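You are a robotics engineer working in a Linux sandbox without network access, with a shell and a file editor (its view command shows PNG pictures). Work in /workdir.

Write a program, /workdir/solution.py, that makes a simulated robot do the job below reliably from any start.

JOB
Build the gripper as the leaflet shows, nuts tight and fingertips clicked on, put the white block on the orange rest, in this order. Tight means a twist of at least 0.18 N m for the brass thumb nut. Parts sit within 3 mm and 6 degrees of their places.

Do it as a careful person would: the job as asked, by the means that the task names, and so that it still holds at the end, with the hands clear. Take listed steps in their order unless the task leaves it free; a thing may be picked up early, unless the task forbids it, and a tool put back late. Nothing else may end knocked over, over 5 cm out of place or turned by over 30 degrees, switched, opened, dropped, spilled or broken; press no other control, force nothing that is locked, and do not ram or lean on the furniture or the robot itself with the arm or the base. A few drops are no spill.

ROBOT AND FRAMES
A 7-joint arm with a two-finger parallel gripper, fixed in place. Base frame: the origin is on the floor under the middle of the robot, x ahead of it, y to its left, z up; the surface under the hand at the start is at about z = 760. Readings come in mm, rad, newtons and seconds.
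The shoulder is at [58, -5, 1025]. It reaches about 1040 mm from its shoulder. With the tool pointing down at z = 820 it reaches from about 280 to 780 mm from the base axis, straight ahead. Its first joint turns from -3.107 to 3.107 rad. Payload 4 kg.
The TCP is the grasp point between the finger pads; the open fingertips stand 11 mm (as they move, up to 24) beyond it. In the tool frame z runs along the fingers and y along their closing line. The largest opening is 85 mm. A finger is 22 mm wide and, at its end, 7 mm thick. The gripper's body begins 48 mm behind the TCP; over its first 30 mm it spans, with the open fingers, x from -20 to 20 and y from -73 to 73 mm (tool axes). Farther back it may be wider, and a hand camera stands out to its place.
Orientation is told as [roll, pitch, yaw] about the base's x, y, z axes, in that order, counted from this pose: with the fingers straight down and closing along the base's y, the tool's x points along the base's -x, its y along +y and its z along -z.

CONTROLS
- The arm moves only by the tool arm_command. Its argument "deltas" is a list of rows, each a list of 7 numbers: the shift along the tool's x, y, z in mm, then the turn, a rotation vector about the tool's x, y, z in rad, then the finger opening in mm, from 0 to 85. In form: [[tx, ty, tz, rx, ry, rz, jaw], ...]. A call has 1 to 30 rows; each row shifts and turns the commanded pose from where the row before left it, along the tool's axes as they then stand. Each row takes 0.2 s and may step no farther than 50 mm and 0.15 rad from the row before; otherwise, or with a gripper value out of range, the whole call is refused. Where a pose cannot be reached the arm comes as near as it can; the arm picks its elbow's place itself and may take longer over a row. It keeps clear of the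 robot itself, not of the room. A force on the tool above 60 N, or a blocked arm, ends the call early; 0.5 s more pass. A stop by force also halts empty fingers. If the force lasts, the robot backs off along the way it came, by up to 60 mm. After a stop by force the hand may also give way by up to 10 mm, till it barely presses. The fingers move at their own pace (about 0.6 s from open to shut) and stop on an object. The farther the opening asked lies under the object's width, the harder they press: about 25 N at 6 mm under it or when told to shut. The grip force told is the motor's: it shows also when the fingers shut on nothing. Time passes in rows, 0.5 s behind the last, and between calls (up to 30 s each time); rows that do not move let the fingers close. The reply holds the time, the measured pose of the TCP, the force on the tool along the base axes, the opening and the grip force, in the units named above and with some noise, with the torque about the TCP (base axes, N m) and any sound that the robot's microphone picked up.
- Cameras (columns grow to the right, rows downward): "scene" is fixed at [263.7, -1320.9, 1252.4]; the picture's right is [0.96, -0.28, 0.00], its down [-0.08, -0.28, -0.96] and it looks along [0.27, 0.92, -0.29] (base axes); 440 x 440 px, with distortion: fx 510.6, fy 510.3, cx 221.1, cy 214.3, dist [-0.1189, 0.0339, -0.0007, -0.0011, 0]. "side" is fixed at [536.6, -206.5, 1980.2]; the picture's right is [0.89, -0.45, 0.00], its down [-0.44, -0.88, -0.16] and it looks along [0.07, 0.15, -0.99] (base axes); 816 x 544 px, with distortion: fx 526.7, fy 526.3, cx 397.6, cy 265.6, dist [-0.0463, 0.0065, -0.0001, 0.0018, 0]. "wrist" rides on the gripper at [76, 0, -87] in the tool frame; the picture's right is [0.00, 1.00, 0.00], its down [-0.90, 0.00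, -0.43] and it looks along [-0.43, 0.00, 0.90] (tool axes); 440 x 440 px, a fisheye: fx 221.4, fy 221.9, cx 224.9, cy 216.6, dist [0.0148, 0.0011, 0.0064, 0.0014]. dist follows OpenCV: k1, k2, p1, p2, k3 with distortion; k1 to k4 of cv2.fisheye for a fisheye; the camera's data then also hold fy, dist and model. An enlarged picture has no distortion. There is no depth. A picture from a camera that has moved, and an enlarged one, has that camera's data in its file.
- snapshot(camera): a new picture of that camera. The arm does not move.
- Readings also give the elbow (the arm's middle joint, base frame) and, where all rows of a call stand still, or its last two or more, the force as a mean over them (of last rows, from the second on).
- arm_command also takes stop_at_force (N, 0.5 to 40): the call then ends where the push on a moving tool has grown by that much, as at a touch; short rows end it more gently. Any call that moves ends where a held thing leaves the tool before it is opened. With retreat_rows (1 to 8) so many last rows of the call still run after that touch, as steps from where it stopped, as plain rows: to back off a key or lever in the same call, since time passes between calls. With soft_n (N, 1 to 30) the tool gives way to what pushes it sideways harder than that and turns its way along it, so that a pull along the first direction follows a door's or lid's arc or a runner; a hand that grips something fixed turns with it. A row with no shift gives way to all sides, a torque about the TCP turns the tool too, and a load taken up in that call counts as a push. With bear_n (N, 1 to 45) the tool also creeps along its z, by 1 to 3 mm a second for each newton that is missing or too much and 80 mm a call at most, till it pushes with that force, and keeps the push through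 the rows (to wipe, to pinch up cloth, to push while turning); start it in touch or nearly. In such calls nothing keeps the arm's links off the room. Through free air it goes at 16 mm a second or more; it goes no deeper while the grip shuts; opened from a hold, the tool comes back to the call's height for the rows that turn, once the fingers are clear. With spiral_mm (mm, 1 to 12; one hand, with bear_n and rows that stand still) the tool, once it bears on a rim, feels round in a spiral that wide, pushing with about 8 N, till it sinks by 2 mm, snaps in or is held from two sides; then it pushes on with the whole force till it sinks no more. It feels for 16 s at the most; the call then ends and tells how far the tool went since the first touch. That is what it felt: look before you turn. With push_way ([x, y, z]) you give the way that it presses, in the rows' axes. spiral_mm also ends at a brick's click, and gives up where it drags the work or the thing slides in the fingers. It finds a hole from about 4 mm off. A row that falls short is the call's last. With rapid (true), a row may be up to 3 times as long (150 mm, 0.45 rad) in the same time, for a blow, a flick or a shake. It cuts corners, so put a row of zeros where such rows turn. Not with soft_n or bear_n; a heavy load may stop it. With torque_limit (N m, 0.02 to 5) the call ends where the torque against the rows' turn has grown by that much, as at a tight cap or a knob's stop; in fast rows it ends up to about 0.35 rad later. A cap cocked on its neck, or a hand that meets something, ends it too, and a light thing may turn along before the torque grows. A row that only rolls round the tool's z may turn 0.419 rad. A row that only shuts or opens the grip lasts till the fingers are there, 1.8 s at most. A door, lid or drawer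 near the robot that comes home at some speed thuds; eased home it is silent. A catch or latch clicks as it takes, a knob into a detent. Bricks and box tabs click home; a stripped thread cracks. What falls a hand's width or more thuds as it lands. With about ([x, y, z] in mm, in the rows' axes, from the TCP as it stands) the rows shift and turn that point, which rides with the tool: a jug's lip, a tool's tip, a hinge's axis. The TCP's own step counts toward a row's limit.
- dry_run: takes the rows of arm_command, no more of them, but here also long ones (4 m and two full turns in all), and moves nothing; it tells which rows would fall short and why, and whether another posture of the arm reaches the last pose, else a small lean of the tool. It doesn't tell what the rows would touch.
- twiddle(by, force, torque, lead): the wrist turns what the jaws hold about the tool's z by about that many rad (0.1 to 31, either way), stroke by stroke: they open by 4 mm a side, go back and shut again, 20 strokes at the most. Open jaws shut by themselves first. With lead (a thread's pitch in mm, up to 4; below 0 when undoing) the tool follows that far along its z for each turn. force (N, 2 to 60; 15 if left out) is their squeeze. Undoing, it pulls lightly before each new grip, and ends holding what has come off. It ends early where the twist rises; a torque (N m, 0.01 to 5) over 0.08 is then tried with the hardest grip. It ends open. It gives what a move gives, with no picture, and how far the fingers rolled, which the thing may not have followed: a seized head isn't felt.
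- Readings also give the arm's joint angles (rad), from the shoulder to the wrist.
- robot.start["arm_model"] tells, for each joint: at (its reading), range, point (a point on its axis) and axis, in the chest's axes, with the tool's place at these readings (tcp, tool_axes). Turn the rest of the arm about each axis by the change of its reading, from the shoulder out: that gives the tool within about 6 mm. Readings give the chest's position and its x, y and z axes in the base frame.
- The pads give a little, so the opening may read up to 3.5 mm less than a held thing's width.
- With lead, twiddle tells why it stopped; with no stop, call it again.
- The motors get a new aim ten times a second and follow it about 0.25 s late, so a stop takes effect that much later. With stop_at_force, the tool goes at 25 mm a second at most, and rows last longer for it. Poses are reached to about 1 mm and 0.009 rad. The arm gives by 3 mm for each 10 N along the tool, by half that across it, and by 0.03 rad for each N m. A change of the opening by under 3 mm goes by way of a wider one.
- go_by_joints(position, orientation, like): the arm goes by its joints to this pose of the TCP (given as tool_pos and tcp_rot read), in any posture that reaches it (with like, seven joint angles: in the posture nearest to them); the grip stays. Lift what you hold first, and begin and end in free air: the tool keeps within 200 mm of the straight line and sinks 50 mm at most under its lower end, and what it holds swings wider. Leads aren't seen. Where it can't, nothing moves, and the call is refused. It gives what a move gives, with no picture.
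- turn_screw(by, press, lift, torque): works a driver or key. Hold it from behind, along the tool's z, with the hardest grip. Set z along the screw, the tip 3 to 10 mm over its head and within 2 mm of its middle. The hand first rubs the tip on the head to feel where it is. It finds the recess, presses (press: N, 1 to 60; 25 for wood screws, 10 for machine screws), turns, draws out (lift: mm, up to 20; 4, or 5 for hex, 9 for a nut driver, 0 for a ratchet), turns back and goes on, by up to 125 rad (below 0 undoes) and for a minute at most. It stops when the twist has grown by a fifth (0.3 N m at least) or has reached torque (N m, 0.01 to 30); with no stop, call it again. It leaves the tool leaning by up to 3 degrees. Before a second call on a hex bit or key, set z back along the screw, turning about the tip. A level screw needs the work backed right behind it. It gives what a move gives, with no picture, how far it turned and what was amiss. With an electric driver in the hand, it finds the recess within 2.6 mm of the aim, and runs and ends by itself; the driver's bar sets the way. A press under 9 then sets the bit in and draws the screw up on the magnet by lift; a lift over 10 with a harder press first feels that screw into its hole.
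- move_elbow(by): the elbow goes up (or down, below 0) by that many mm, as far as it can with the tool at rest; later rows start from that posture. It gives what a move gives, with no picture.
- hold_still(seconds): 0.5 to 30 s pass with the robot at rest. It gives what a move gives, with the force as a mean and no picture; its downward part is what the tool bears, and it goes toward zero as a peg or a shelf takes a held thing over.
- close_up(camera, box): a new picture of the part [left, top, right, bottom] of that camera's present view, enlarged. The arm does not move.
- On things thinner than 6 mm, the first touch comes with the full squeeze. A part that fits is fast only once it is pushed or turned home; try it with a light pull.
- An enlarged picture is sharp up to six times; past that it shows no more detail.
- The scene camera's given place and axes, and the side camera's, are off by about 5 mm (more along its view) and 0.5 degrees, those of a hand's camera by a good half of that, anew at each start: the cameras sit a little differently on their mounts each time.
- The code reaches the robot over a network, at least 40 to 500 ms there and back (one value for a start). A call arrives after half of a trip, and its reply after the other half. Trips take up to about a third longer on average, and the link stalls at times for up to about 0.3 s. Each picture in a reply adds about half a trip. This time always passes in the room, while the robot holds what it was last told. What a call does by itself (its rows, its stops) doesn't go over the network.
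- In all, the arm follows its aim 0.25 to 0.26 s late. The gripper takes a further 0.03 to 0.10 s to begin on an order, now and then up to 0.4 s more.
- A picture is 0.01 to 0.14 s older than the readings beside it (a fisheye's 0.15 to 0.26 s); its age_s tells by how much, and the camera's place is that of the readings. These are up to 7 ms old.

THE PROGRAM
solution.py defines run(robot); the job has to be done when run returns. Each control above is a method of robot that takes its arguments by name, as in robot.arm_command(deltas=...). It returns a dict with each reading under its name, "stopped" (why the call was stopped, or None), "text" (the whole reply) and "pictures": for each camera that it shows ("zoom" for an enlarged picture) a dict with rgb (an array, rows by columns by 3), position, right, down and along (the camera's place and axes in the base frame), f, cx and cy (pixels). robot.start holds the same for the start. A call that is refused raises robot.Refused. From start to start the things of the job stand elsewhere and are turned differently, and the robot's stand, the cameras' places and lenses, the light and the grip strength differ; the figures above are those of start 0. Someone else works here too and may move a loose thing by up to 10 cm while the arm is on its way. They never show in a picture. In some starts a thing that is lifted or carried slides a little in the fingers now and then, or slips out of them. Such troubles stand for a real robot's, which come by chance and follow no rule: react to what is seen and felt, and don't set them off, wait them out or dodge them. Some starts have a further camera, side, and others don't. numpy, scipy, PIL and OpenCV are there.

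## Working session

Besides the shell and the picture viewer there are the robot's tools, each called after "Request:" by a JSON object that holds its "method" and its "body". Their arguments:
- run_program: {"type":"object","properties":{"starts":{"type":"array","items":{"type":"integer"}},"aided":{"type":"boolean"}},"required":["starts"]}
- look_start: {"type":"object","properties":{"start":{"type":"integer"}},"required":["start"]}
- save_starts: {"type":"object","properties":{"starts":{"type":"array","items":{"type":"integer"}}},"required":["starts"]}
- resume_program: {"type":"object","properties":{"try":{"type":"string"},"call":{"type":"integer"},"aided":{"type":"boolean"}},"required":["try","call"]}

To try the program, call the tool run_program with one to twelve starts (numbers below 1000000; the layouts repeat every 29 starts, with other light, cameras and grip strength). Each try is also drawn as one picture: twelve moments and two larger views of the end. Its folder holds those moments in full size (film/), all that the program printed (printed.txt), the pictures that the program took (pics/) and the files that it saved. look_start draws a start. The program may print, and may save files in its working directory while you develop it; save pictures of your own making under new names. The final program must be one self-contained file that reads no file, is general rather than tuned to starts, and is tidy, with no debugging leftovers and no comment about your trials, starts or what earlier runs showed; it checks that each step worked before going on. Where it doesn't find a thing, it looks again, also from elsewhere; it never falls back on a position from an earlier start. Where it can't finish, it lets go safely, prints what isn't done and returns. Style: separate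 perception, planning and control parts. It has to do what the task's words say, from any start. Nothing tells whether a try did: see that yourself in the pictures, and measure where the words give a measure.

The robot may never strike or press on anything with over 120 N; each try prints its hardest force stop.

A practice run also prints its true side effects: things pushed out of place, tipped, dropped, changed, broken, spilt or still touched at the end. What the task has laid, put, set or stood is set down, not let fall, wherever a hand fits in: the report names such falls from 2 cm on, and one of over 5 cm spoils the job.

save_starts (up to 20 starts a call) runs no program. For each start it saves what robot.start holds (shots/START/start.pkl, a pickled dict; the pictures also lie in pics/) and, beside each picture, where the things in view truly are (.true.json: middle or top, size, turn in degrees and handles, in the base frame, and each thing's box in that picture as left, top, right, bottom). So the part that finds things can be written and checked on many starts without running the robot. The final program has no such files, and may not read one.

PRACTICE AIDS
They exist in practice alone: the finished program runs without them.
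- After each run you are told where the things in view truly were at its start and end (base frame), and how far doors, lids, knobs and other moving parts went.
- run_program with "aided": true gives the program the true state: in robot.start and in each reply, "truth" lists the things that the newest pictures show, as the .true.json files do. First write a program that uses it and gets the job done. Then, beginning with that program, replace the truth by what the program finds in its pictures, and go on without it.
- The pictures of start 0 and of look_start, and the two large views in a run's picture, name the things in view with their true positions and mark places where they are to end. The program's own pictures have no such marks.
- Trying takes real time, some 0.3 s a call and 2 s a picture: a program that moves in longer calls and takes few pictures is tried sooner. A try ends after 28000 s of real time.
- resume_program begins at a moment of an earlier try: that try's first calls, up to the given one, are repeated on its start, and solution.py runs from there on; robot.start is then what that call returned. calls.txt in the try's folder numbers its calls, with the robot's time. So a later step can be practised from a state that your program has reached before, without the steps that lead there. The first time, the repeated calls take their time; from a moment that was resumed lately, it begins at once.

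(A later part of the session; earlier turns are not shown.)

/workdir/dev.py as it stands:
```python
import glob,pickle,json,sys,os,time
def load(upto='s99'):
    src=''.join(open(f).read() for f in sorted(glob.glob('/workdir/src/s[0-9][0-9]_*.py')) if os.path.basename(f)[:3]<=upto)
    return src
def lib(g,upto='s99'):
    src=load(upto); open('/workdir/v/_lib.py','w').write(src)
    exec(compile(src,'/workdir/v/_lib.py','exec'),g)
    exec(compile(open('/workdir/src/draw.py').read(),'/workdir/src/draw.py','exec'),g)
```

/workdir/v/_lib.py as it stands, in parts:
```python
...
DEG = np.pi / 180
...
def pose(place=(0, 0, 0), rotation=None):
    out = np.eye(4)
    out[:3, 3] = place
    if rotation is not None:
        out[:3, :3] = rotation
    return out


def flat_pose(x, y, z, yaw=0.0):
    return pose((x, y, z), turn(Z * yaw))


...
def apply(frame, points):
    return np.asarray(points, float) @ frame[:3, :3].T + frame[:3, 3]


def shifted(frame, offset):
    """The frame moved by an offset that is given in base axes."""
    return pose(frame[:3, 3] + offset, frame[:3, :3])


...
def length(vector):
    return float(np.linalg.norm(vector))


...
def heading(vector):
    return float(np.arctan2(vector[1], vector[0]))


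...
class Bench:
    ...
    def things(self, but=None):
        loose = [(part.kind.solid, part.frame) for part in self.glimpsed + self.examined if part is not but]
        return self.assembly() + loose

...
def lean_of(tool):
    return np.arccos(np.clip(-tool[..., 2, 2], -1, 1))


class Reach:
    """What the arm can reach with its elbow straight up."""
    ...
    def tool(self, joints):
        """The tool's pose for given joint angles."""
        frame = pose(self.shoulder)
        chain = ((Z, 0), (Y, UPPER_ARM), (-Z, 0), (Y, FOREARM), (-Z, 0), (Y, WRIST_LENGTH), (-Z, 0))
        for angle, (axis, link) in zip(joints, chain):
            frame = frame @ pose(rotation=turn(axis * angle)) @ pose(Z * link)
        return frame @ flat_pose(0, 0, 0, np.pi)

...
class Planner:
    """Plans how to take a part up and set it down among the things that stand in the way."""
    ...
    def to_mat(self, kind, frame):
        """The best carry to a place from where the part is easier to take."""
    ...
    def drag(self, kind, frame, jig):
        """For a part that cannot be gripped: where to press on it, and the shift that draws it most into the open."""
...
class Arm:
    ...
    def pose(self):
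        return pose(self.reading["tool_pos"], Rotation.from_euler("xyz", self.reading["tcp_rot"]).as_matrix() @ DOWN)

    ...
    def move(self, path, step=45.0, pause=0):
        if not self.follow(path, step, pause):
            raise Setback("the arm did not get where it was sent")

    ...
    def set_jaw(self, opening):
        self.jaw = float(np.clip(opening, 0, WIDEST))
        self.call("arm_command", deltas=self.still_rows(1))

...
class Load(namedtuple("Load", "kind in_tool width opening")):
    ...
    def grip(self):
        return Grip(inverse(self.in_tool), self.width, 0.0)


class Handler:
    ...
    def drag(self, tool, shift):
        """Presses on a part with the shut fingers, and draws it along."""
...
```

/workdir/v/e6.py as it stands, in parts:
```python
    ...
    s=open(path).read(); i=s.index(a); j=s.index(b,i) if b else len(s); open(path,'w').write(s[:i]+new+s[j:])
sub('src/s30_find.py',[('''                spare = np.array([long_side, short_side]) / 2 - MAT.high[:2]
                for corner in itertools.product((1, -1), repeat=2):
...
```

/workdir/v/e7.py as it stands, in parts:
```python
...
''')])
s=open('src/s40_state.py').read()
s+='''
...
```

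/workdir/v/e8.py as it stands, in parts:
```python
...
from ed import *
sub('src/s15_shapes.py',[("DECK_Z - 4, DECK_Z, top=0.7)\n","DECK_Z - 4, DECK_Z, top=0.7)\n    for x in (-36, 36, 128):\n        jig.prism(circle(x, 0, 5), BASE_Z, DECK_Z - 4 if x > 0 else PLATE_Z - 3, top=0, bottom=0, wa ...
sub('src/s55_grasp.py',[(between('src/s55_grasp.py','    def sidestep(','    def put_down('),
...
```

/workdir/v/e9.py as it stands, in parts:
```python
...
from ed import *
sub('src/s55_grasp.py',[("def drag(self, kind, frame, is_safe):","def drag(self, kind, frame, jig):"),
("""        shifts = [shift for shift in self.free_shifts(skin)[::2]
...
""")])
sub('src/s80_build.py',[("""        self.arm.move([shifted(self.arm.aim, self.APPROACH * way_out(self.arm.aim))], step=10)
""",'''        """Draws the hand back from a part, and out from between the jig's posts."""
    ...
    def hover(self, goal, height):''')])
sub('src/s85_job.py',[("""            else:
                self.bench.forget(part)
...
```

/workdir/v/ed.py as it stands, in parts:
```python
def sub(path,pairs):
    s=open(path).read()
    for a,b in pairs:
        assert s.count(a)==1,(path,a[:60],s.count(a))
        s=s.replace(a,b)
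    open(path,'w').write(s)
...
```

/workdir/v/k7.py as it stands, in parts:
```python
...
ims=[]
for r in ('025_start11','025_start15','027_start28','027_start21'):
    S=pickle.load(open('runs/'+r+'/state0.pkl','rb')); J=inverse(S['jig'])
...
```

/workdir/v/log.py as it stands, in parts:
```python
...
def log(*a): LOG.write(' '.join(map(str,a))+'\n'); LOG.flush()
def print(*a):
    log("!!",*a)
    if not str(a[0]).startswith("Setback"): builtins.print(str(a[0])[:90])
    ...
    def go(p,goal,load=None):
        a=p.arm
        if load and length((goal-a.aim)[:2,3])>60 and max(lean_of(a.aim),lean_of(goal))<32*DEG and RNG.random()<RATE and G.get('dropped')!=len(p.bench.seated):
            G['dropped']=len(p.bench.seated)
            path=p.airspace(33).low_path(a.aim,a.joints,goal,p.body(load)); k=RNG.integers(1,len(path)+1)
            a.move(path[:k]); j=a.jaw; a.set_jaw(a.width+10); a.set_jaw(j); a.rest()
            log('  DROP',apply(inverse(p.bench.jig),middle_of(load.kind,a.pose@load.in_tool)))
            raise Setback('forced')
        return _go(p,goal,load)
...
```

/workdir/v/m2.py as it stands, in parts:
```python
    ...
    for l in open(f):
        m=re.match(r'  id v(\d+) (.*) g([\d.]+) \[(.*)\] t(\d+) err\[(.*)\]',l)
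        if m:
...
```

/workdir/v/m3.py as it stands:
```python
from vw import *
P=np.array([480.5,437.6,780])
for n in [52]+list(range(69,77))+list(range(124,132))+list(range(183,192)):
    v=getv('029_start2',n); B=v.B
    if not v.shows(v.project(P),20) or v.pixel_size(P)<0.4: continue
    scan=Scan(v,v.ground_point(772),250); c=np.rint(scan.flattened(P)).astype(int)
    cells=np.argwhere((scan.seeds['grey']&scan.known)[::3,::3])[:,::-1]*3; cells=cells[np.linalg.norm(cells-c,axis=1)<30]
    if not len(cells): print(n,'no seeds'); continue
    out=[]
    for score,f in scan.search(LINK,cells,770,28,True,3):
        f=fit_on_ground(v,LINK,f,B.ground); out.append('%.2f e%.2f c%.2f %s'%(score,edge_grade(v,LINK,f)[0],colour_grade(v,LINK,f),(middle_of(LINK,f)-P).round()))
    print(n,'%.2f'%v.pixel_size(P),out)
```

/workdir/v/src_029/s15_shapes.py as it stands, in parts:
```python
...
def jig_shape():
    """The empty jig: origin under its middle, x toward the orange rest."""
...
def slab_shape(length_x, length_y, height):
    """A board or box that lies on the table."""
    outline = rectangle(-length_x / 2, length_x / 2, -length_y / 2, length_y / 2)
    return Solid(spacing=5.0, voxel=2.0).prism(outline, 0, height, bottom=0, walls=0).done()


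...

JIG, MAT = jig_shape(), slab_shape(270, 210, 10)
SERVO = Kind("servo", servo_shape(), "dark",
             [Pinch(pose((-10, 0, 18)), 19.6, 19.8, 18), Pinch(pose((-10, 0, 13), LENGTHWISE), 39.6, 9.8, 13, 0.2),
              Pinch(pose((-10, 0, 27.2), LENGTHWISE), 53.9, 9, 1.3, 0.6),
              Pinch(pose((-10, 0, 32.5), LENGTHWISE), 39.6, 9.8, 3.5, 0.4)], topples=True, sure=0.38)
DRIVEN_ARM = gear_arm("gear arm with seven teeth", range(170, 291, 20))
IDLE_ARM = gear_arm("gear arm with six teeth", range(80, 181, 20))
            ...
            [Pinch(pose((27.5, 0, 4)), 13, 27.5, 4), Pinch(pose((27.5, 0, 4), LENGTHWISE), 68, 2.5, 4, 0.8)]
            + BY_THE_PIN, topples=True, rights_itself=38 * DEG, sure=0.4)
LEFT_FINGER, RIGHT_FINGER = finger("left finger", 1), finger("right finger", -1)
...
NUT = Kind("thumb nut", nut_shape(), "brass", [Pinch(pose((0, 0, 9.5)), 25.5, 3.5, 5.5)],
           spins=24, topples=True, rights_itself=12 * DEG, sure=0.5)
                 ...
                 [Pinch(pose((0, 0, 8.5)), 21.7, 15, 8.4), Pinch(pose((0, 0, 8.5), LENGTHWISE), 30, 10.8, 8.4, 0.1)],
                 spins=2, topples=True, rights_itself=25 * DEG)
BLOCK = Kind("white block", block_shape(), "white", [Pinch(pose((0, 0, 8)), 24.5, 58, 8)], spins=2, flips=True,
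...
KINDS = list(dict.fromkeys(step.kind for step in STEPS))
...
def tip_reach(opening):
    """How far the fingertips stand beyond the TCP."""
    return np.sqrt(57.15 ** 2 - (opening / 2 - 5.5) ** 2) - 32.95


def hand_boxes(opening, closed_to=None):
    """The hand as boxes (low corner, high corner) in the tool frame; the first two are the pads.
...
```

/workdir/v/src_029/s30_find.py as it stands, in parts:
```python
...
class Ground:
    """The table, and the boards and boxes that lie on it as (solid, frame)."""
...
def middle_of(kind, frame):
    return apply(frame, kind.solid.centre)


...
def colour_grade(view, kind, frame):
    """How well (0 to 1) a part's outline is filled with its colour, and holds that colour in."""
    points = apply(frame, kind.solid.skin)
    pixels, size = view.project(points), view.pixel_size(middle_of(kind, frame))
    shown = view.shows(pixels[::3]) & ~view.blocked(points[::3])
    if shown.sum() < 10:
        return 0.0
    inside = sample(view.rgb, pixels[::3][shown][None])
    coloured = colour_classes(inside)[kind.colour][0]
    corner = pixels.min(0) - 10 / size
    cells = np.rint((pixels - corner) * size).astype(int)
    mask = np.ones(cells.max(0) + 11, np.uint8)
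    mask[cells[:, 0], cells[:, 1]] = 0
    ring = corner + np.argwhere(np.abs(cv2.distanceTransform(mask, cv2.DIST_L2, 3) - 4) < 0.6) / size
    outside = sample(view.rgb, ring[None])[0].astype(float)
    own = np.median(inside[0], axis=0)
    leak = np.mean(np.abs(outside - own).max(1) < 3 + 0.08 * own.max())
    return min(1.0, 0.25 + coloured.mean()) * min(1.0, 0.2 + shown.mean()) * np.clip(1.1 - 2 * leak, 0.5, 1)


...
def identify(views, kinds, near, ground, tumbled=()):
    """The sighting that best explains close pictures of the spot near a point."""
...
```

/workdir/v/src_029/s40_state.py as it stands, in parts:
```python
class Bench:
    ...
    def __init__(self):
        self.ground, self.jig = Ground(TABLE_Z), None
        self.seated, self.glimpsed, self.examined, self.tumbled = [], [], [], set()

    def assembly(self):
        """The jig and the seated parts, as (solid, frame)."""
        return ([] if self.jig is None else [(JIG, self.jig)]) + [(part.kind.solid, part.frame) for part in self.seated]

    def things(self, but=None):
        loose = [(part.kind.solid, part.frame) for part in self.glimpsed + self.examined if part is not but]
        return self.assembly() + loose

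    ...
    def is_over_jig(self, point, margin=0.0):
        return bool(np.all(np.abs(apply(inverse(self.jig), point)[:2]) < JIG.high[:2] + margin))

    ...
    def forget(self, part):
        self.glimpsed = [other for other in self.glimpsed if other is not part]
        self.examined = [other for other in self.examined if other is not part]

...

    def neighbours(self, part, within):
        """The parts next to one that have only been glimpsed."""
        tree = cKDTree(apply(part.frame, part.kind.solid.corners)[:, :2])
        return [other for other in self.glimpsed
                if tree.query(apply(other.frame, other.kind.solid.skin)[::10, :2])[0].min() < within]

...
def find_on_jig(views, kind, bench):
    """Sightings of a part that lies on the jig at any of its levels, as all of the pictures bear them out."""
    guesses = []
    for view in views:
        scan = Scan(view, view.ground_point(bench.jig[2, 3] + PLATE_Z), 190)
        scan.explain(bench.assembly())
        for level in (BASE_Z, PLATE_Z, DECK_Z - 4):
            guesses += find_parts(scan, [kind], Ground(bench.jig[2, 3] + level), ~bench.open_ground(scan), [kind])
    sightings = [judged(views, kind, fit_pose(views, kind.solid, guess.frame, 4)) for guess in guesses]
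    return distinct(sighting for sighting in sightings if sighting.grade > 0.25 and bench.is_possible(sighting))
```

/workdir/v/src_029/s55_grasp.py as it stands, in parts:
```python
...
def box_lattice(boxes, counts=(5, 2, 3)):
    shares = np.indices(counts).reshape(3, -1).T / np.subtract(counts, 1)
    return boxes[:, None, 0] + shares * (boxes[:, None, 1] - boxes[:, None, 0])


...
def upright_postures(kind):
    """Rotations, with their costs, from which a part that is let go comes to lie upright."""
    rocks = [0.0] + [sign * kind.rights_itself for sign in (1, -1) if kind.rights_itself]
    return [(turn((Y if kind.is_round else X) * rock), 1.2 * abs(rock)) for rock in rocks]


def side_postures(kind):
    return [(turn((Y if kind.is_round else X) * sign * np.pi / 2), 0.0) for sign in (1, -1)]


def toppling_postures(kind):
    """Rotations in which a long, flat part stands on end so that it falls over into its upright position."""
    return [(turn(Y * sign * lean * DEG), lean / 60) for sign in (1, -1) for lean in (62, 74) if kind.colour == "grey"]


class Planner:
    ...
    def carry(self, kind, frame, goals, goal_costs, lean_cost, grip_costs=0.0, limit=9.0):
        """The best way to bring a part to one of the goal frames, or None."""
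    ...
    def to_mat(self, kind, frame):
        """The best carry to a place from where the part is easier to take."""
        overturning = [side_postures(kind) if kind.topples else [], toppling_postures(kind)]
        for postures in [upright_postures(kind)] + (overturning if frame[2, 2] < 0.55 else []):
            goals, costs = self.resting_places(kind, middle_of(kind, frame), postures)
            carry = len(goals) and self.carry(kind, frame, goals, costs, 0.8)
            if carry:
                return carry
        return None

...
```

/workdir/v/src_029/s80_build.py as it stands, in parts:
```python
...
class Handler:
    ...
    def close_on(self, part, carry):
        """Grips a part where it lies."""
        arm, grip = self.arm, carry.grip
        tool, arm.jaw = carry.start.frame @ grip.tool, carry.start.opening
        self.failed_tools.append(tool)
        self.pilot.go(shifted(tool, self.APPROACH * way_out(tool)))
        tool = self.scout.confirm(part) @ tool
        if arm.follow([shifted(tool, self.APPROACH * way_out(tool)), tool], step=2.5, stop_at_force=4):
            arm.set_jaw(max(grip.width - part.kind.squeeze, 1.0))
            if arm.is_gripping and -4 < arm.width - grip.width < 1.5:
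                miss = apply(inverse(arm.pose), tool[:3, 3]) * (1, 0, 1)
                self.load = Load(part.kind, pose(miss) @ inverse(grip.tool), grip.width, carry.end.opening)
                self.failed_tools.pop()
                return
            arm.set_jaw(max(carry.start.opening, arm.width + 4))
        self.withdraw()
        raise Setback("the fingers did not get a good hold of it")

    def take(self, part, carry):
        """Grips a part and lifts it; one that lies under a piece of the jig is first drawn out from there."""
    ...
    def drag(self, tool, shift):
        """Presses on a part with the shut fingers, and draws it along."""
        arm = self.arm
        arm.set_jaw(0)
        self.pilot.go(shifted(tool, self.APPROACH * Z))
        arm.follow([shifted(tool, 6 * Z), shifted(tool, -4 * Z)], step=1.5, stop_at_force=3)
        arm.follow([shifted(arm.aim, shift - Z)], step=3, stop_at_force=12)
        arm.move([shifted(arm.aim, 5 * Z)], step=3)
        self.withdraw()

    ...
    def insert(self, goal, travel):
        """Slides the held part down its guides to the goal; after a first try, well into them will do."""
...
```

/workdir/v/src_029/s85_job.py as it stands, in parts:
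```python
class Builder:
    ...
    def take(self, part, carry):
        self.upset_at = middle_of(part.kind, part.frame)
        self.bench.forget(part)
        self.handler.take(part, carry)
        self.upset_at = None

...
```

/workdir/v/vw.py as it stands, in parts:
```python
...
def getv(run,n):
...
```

```bash
cd /workdir; f(){ grep -v "^survey" runs/029_start$1/log.txt | sed -n "/^STEP $2 /,/^STEP $(($2+1)) /p" | grep -v "id v.* g0.[012]\|refused\|from \[\|out of reach\|steer" | cut -c1-150; echo; }; f 9 14 | head -36; f 5 3 | head -22; grep -h "to_seat\|to_mat\|drag" runs/029*/log.txt | grep " [0-9][0-9]s$\|[0-9][0-9][0-9]s$\|drag" | head -30; grep -h "to_seat None" runs/029*/log.txt | wc -l; grep "^STEP" runs/029_start0/log.txt
```

```text
STEP 14 white block call 807 clock 1576 real 2519 cpu 215
  to_seat 0.9(g0.3 s0.1 e0.5) w24 o36/32 lean 7/8 0s
  confirm v185 d[ 0.2  0.3 -0. ] r[ 0. -0.  0.] err[-0.2  0.9  0.1] tiltNone
  took w21.1 g8
  hand v186 g0.90 d [-0.2 -1.   0.3] r [ 0.1 -0.4 -1.2] err[ 0.6  0.7 -0.1] tiltNone aim d[-0.5  0.6  0.5] r[ 0.2 -0.2 -0.1]
  slide [ 0.7  0.2 -0.3] F [-0.5 -0.1  3. ]
  hand v187 g0.88 d [ 0.2 -0.  -0.5] r [ 0.   0.3 -0. ] err[ 0.9  0.2 -0. ] tiltNone aim d[-0.1  1.1 -1.4] r[-0.1 -0.2  0.1]
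  inspect v188 g0.86 d[ 0.4  2.5  0. ] r[ 0.   0.  -1.4] err[ 0.5  1.  -0. ] tiltNone
  misfit 0.84
!! Setback in fitting the white block: it does not sit right.
  inspect v191 g0.89 d[ 0.5  2.5  0. ] r[ 0.   0.  -1.4] err[ 0.6  0.9 -0. ] tiltNone
  to_seat 0.1(g0.0 s0.0 e0.1) w24 o36/32 lean 0/0 0s
  confirm v193 d[-0.3 -0.2  0. ] r[ 0. -0.  0.] err[ 0.2  0.9 -0. ] tiltNone
  took w21.2 g9
  hand v194 g0.91 d [-0.2 -0.1 -0.2] r [-0.  -0.3 -0.1] err[ 0.4  0.7 -0.2] tiltNone aim d[-0.2  0.9  0.4] r[-0.2 -0.2  0.1]
  slide [-0.4 -0.6 -0.4] F [-0.1 -0.5  2.5]
  hand v195 g0.92 d [-0.1 -0.  -0.4] r [-0.  -0.3  0. ] err[ 0.5  0.4  0. ] tiltNone aim d[ 0.3  0.7 -1.5] r[-0.1 -0.1  0. ]
  inspect v196 g0.89 d[ 0.1  0.3  0. ] r[-0.   0.  -0.1] err[ 0.7  0.6 -0. ] tiltNone
!! The gripper is built and the block is on its rest.
END call 865 clock 1673 real 2794 cpu 220

STEP 3 link call 163 clock 306 real 531 cpu 53
  to_seat 1.5(g0.4 s0.2 e0.9) w13 o24/20 lean 13/0 2s
  confirm v42 d[-0.4 -0.1  0.1] r[-0.  -0.  -0.1] err[ 0.  -0.5  0.8] tilt12
  took w12.5 g41
  hand v43 g0.57 d [-0.4  0.2 -0.2] r [ 0.1  0.2 -0.1] err[-0.8 -0.4 -0.7] tilt1 aim d[-0.3 -1.3  0.5] r[ 0.2  0.2  0.1]
!! Setback in fitting the link: it has shifted too far in the fingers.
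  hand v44 g0.63 d [-0.   0.1 -0.1] r [-0.  -0.1  0.2] err[-0.5  0.2 -0.5] tilt1 aim d[-0.1  0.3  0.3] r[-0.2  0.2  0. ]
   #181 arm_com {'stop_at_force': 2.5} z796.0 F [-0.3 -0.5  0.2] Tz 0.02 w12.5 g41 stopped in row 12: FORCE 
  id v45 link g0.62 [504. -89. 781.] t0 err[-0.9  0.1  0.8] tilt0 1s
  to_seat 1.1(g0.8 s0.0 e0.3) w13 o24/20 lean 0/0 1s
  confirm v47 d[-0.  -0.1 -0. ] r[ 0.  -0.   0.1] err[-0.9  0.   0.8] tilt0
  took w12.7 g41
  hand v48 g0.65 d [-0.2  0.3 -0.1] r [-0.  -0.2  0.3] err[-0.3  0.1  0.2] tilt1 aim d[ 0.4  0.4 -0.4] r[-0.2 -0.   0.2]
   #206 arm_com {'stop_at_force': 5} z840.0 F [ 0.9  0.2  0.5] Tz -0.04 w12.7 g41 stopped in row 14: FORCE 
  slide [ 0.4 -0.1 -0.1] F [ 0.3  0.3  0.6]
  hand v49 g0.70 d [ 0.  0.  0.] r [ 0.  -0.1 -0.1] err[-0.6  0.  -0.5] tilt1 aim d[-0.1  0.2  0.1] r[-0.2 -0.1  0. ]
  inspect v50 g0.70 d[ 0.3 -0.3 -0. ] r[-0.  -0.   0.3] err[-0.8 -0.  -0.2] tilt0
STEP 4 link call 217 clock 420 real 775 cpu 60

  to_seat 4.9(g0.5 s1.6 e2.9) w15 o26/22 lean 37/38 91s
  drag (array([-158.1,   25.9,   48.1]), array([-47.8,  -4.2,  -0. ])) 8s
  drag (array([-158.2,   25.3,   48.1]), array([-47.6,   5.8,  -0. ])) 10s
  drag (array([-168.2,   30.1,   40.6]), array([-47.6,   5.8,  -0. ])) 9s
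  drag (array([-157.9,   25.4,   47.7]), array([-47.8,  -4.2,  -0. ])) 10s
  to_mat 0.1(g0.0 s0.0 e0.0) w26 o36/32 lean 0/0 15s
  to_mat 0.2(g0.0 s0.2 e0.0) w26 o36/32 lean 15/0 16s
  to_mat 3.6(g1.6 s1.1 e1.0) w6 o17/13 lean 10/15 21s
  to_mat 3.9(g1.7 s1.3 e0.8) w6 o17/13 lean 4/15 20s
  to_mat 3.7(g1.8 s1.4 e0.5) w6 o13/13 lean 16/8 25s
  to_mat 0.9(g0.4 s0.6 e0.0) w40 o47/47 lean 15/0 11s
  to_mat 1.9(g0.4 s1.2 e0.3) w40 o44/47 lean 18/15 15s
  to_mat 3.5(g0.6 s2.1 e0.7) w40 o44/47 lean 30/30 17s
  to_mat 1.9(g0.5 s1.2 e0.2) w40 o51/47 lean 23/15 15s
  to_mat 2.6(g1.1 s1.5 e0.0) w40 o44/47 lean 14/0 16s
  to_mat 2.5(g0.9 s1.4 e0.2) w40 o51/47 lean 19/15 11s
  to_mat 3.1(g1.3 s1.6 e0.2) w40 o47/47 lean 14/0 15s
  to_mat 2.4(g0.3 s1.9 e0.2) w40 o47/47 lean 14/0 20s
  to_mat 4.8(g0.6 s2.6 e1.5) w40 o44/47 lean 44/45 18s
  to_mat 3.3(g0.4 s2.6 e0.3) w40 o44/47 lean 19/15 16s
95
STEP 0 servo call 64 clock 115 real 263 cpu 34
STEP 1 seven call 97 clock 200 real 399 cpu 41
STEP 2 six call 183 clock 382 real 633 cpu 59
STEP 3 link call 236 clock 472 real 827 cpu 69
STEP 4 link call 260 clock 519 real 924 cpu 72
STEP 5 left finger call 287 clock 572 real 1017 cpu 75
STEP 6 right finger call 328 clock 666 real 1126 cpu 86
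STEP 7 spacer call 422 clock 908 real 1619 cpu 219
STEP 8 spacer call 457 clock 975 real 1704 cpu 223
STEP 9 cover call 511 clock 1088 real 1873 cpu 232
STEP 10 thumb nut call 544 clock 1152 real 1968 cpu 239
STEP 11 thumb nut call 578 clock 1213 real 2054 cpu 244
STEP 12 fingertip call 958 clock 2135 real 3621 cpu 841
STEP 13 fingertip call 997 clock 2198 real 3721 cpu 846
STEP 14 white block call 1036 clock 2258 real 3809 cpu 850
```

```bash
cd /workdir; grep -v "^survey" runs/029_start0/log.txt | sed -n "/id v210/,/^STEP 12 /p" | grep -v "id v.* g0.[012]\|refused\|from \[\|out of reach\|steer" | cut -c1-150; K=0.9 N=4 ./py v/vw.py 029_start0 150r 151r 164r 165r 196r 197r 210r 211r
```

```text
  id v210 thumb nut g0.64 [ 528.  198.  773.] t90 err[-0.2  0.5 -0.1] tilt90 1s
  to_seat None
  to_mat 0.1(g0.0 s0.0 e0.0) w26 o36/32 lean 0/0 15s
  sidestep None
!! Setback in fitting the thumb nut: it is no longer where it was seen.
  inspect v214 g0.17 d[ 0.7 -0.2  0. ] r[-0.  -0.  15.9] err[-73.5  -1.5  -6.3] tilt0
  onjig v216 
  id v219 thumb nut g0.61 [ 528.  198.  773.] t90 err[-0.2  0.4 -0.1] tilt90 1s
  to_seat None
  to_mat 0.2(g0.0 s0.2 e0.0) w26 o36/32 lean 15/0 16s
  sidestep None
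  confirm v221 d[ 0.3  0.1  0.5] r[ 0.2 -0.4 -0. ] err[ 0.1  0.  -0.1] tilt90
  took w25.0 g24
  hand v222 g0.67 d [ 0.1  0.1  0.1] r [-0.   0.1 -0. ] err[-0.5  0.4 -0.2] tilt90 aim d[ 0.2 -0.5  0. ] r[ 0.2 -0.   0.2]
   #915 arm_com {'stop_at_force': 2.5} z803.3 F [-0.5  0.  -0.4] Tz -0.04 w25.0 g25 stopped in row 12: FORCE 
  id v223 thumb nut g0.58 [ 530.  294.  783.] t90 err[-0.3  0.5 -0. ] tilt90 1s
  to_seat 3.3(g0.0 s0.7 e2.6) w26 o36/32 lean 52/37 0s
  confirm v225 d[ 0.6  0.1  1.4] r[ 0.  -0.1  0. ] err[-1.7  0.9 -0.1] tilt90
  took w25.6 g24
  hand v226 g0.75 d [ 0.9  0.1  0.8] r [-0.   0.1  0. ] err[ 0.1  1.3 -0.2] tilt0 aim d[ 0.9  0.6  0.1] r[ 0.1  0.1 -0.3]
   #942 arm_com {'stop_at_force': 5} z861.4 F [-2.3  0.2 -0.3] Tz 0.00 w25.6 g25 stopped in row 12: FORCE 
  slide [-0.1  0.   0.3] F [-1.8 -0.1  0.2]
  hand v227 g0.71 d [ 0.1  0.   0.1] r [ 0.  -0.1 -0. ] err[-0.5  1.1  0.1] tilt0 aim d[ 0.6 -0.2 -0.2] r[ 0.1  0.2 -0.2]
  inspect v228 g0.73 d[ 0.   0.2  0. ] r[-0.  -0.   2.1] err[-0.1  0.2  0.2] tilt0
  inspect v230 g0.75 d[ 0.1  0.1  6.3] r[-0.1  0.4  1. ] err[-0.1  0.1  0. ] tilt0
STEP 12 fingertip call 958 clock 2135 real 3621 cpu 841
```

View /workdir/v/a.png

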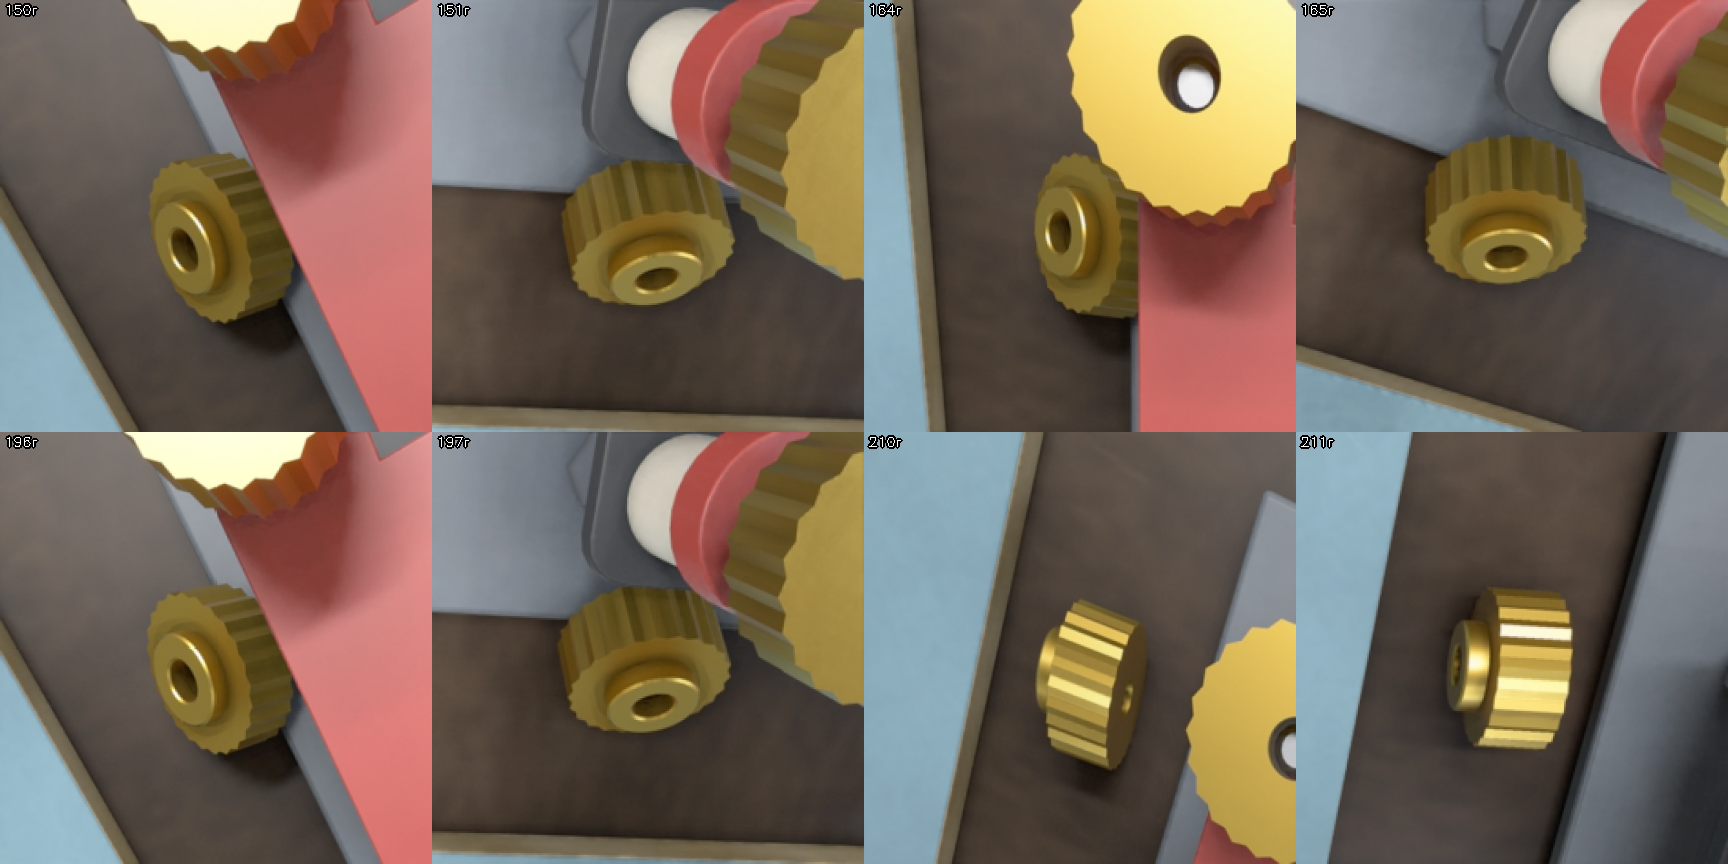

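```bash
cd /workdir; cat > v/e10.py <<'E'
import sys; sys.path.insert(0,'/workdir/v')
from ed import *
sub('src/s30_find.py',[("leak = np.mean(np.abs(outside - own).max(1) < 3 + 0.08 * own.max())","leak = np.mean(np.abs(outside - own).max(1) + np.ptp(outside - own, axis=1) < 6 + 0.08 * own.max())")])
sub('src/s15_shapes.py',[("rights_itself=38 * DEG, sure=0.4)","rights_itself=38 * DEG, sure=0.45)"),
("JIG, MAT = jig_shape(), slab_shape(270, 210, 10)","JIG, MAT, PATCH = jig_shape(), slab_shape(270, 210, 10), slab_shape(24, 46, 3)")])
sub('src/s40_state.py',[("self.seated, self.glimpsed, self.examined, self.tumbled = [], [], [], set()","self.seated, self.glimpsed, self.examined, self.felt, self.tumbled = [], [], [], [], set()"),
("return self.assembly() + loose","return self.assembly() + loose + self.felt"),
("sighting.grade > 0.25 and","sighting.grade > 0.28 and"),
('''        """The parts next to one that have only been glimpsed."""''','''        """What has only been glimpsed, next to a part or on the jig."""'''),
("""        return [other for other in self.glimpsed
                if tree.query""","""        return [other for other in self.glimpsed if self.is_over_jig(middle_of(other.kind, other.frame))
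                or tree.query"""),
('''    def neighbours(self''','''    def note_touch(self, tool, opening):
        """Notes that something unseen stands under one of the open fingers."""
        for side, pad in zip((1, -1), apply(tool, box_lattice(hand_boxes(opening)[:2]))):
            x, y, _ = apply(tool, (0, side * (opening / 2 + PATCH.high[0]), tip_reach(opening)))
            self.felt.append((PATCH, flat_pose(x, y, pad[:, 2].min() - 1.5 - PATCH.high[2], heading(tool[:3, 1]))))

    def neighbours(self''')])
sub('src/s55_grasp.py',[("""        overturning = [side_postures(kind) if kind.topples else [], toppling_postures(kind)]
        for postures in [upright_postures(kind)] + (overturning if frame[2, 2] < 0.55 else []):
""","""        is_crowded = self.tree.query(middle_of(kind, frame)[:2])[0] < kind.solid.radius + 45
        stages = [side_postures(kind) * kind.topples, toppling_postures(kind), [(frame[:3, :3], 0.0)] * int(is_crowded)]
        for postures in [upright_postures(kind)] + (stages if frame[2, 2] < 0.55 else []):
""")])
sub('src/s80_build.py',[("""            arm.set_jaw(max(carry.start.opening, arm.width + 4))
""","""            arm.set_jaw(max(carry.start.opening, arm.width + 4))
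        elif arm.pose[2, 3] - tip_reach(arm.width) < apply(part.frame, part.kind.solid.corners)[:, 2].max() + 3:
            self.bench.note_touch(arm.pose, arm.width)
"""),
("shifted(arm.aim, shift - Z)], step=3, stop_at_force=12)\n        arm.move([shifted(arm.aim, 5 * Z)], step=3)","shifted(arm.aim, offset - 2.5 * Z) for offset in (0.1 * shift, shift)], step=3, stop_at_force=18)\n        arm.move([shifted(arm.aim, 7 * Z)], step=3)")])
sub('src/s85_job.py',[("        self.bench.forget(part)\n        if drag is None:","        self.bench.forget(part)\n        self.bench.felt = []\n        if drag is None:"),
("        self.handler.take(part, carry)\n        self.upset_at = None","        self.handler.take(part, carry)\n        self.upset_at, self.bench.felt = None, []")])
E
python v/e10.py; cat > v/m4.py <<'E'
from vw import *
import re,collections
L=[]
for f in glob.glob('runs/02[79]*/log.txt'):
    if '027_start28' in f: continue
    for l in open(f):
        m=re.match(r'  id v(\d+) (.*) g([\d.]+) \[(.*)\] t(\d+) err\[(.*)\]',l)
        if m: L.append((length([float(x) for x in m[6].split()])<6,float(m[3]),m[2],f.split('/')[1],int(m[1]),np.array([float(x) for x in m[4].split()])))
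K={k.name.replace('gear arm with ','').replace(' teeth',''):k for k in KINDS}
for name,k in K.items():
    for true in (True,False):
        c=sorted([x for x in L if x[2]==name and x[0]==true],key=lambda x:x[1]*(1 if true else -1))[:4]; out=[]
        for x in c:
            if not true and x[1]<0.28: continue
            vs=[getv(x[3],x[4]+i) for i in (0,1)]; B=vs[0].B
            g=Ground(x[5][2]-6) if B.is_over_jig(x[5],5) else B.ground
            p=identify(vs,[k],x[5],g,[k]); out.append('%.2f>%.2f'%(x[1],p.grade))
        print(name,k.sure,true,out)
E
./py v/m4.py; ./py v/m3.py
```

```text
servo 0.38 True ['0.39>0.40', '0.40>0.53', '0.40>0.39', '0.41>0.53']
servo 0.38 False []
seven 0.43 True ['0.44>0.63', '0.45>0.64', '0.57>0.66', '0.58>0.63']
seven 0.43 False []
six 0.43 True ['0.52>0.64', '0.60>0.65', '0.65>0.69', '0.67>0.75']
six 0.43 False []
link 0.45 True ['0.46>0.60', '0.50>0.50', '0.51>0.53', '0.52>0.52']
link 0.45 False ['0.38>0.32', '0.37>0.37', '0.36>0.38', '0.36>0.32']
left finger 0.43 True ['0.62>0.62', '0.68>0.68', '0.70>0.70', '0.71>0.71']
left finger 0.43 False ['0.33>0.28', '0.29>0.30']
right finger 0.43 True ['0.66>0.66', '0.67>0.67', '0.67>0.67', '0.69>0.69']
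right finger 0.43 False ['0.29>0.26', '0.28>0.25']
spacer 0.58 True ['0.64>0.64', '0.67>0.67', '0.68>0.69', '0.70>0.70']
spacer 0.58 False ['0.45>0.47', '0.45>0.43', '0.44>0.45', '0.43>0.45']
cover 0.5 True ['0.79>0.79', '0.80>0.79', '0.81>0.81', '0.82>0.82']
cover 0.5 False []
thumb nut 0.5 True ['0.58>0.60', '0.59>0.59', '0.60>0.60', '0.61>0.62']
thumb nut 0.5 False ['0.37>0.37', '0.37>0.36', '0.35>0.35']
fingertip 0.43 True ['0.55>0.55', '0.60>0.61', '0.60>0.60', '0.61>0.61']
fingertip 0.43 False ['0.41>0.66', '0.28>0.30']
white block 0.5 True []
white block 0.5 False []
52 0.95 ['0.57 e0.47 c0.93 [3. 1. 5.]', '0.54 e0.38 c0.91 [4. 2. 1.]', '0.53 e0.42 c0.71 [-3.  3. 11.]']
70 0.90 ['0.60 e0.49 c0.89 [1. 1. 4.]', '0.59 e0.51 c0.91 [-2.  3.  7.]', '0.56 e0.48 c0.86 [-3.  4.  2.]']
125 0.90 ['0.60 e0.52 c0.91 [-2.  3.  7.]', '0.57 e0.45 c0.88 [-1.  6. 10.]', '0.56 e0.49 c0.89 [-0. -1. -3.]']
```

```bash
cd /workdir; sed -i 's/topples=True, sure=0.38)/topples=True, sure=0.35)/; s/spins=2, topples=True, rights_itself=25 \* DEG)/spins=2, topples=True, rights_itself=25 * DEG, sure=0.48)/' src/s15_shapes.py; sed -i "s/RNG.random()<RATE and/RNG.random()<(0.6 if load.kind is BLOCK else RATE) and/" v/log.py; echo 0.22 > v/DROP; ./mk v/log.py; cat > v/m5.py <<'E'
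from vw import *
import time
vs=[getv('029_start6',n) for n in (47,48,49)]; B=vs[0].B; p=identify(vs[:2],[SERVO],np.array([605.,133,776]),B.ground,[SERVO]); B.glimpsed=[]
S=pickle.load(open('runs/029_start6/state0.pkl','rb')); R=Reach(S['start'])
t=vs[2].tool.copy(); t[2,3]=805.2; B.note_touch(t,46.5); print([f[:3,3] for _,f in B.felt])
P=Planner(R,B.ground,B.things()); t0=time.time(); c=P.to_mat(SERVO,p.frame); print(c and (c.cost,c.grip.width,(c.start.frame@c.grip.tool)[:3,3],lean_of(c.start.frame@c.grip.tool)/DEG),time.time()-t0)
print(P.drag(SERVO,p.frame,B.jig),time.time()-t0)
vs=[getv('029_start0',n) for n in (150,151)]; B=vs[0].B; p=identify(vs,[NUT],np.array([520.,184,774]),B.ground,[NUT]); B.glimpsed=[]
P=Planner(R,B.ground,B.things()); t0=time.time(); c=P.to_mat(NUT,p.frame); print(c and (c.cost,c.grip.width,c.end.frame[2,2],lean_of(c.start.frame@c.grip.tool)/DEG),time.time()-t0)
E
./py v/m5.py
```

```text
2696 solution.py
[array([582.7, 152.4, 785.2]), array([649. , 135.7, 772. ])]
None 114.06965517997742
(array([[  0.9,  -0.5,   0. , 587.7],
       [ -0.5,  -0.9,   0. , 156.2],
       [  0. ,   0. ,  -1. , 812.9],
       [  0. ,   0. ,   0. ,   1. ]]), array([ 17.6, -54.2,   0. ])) 202.4249005317688
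None 121.3036241531372
```

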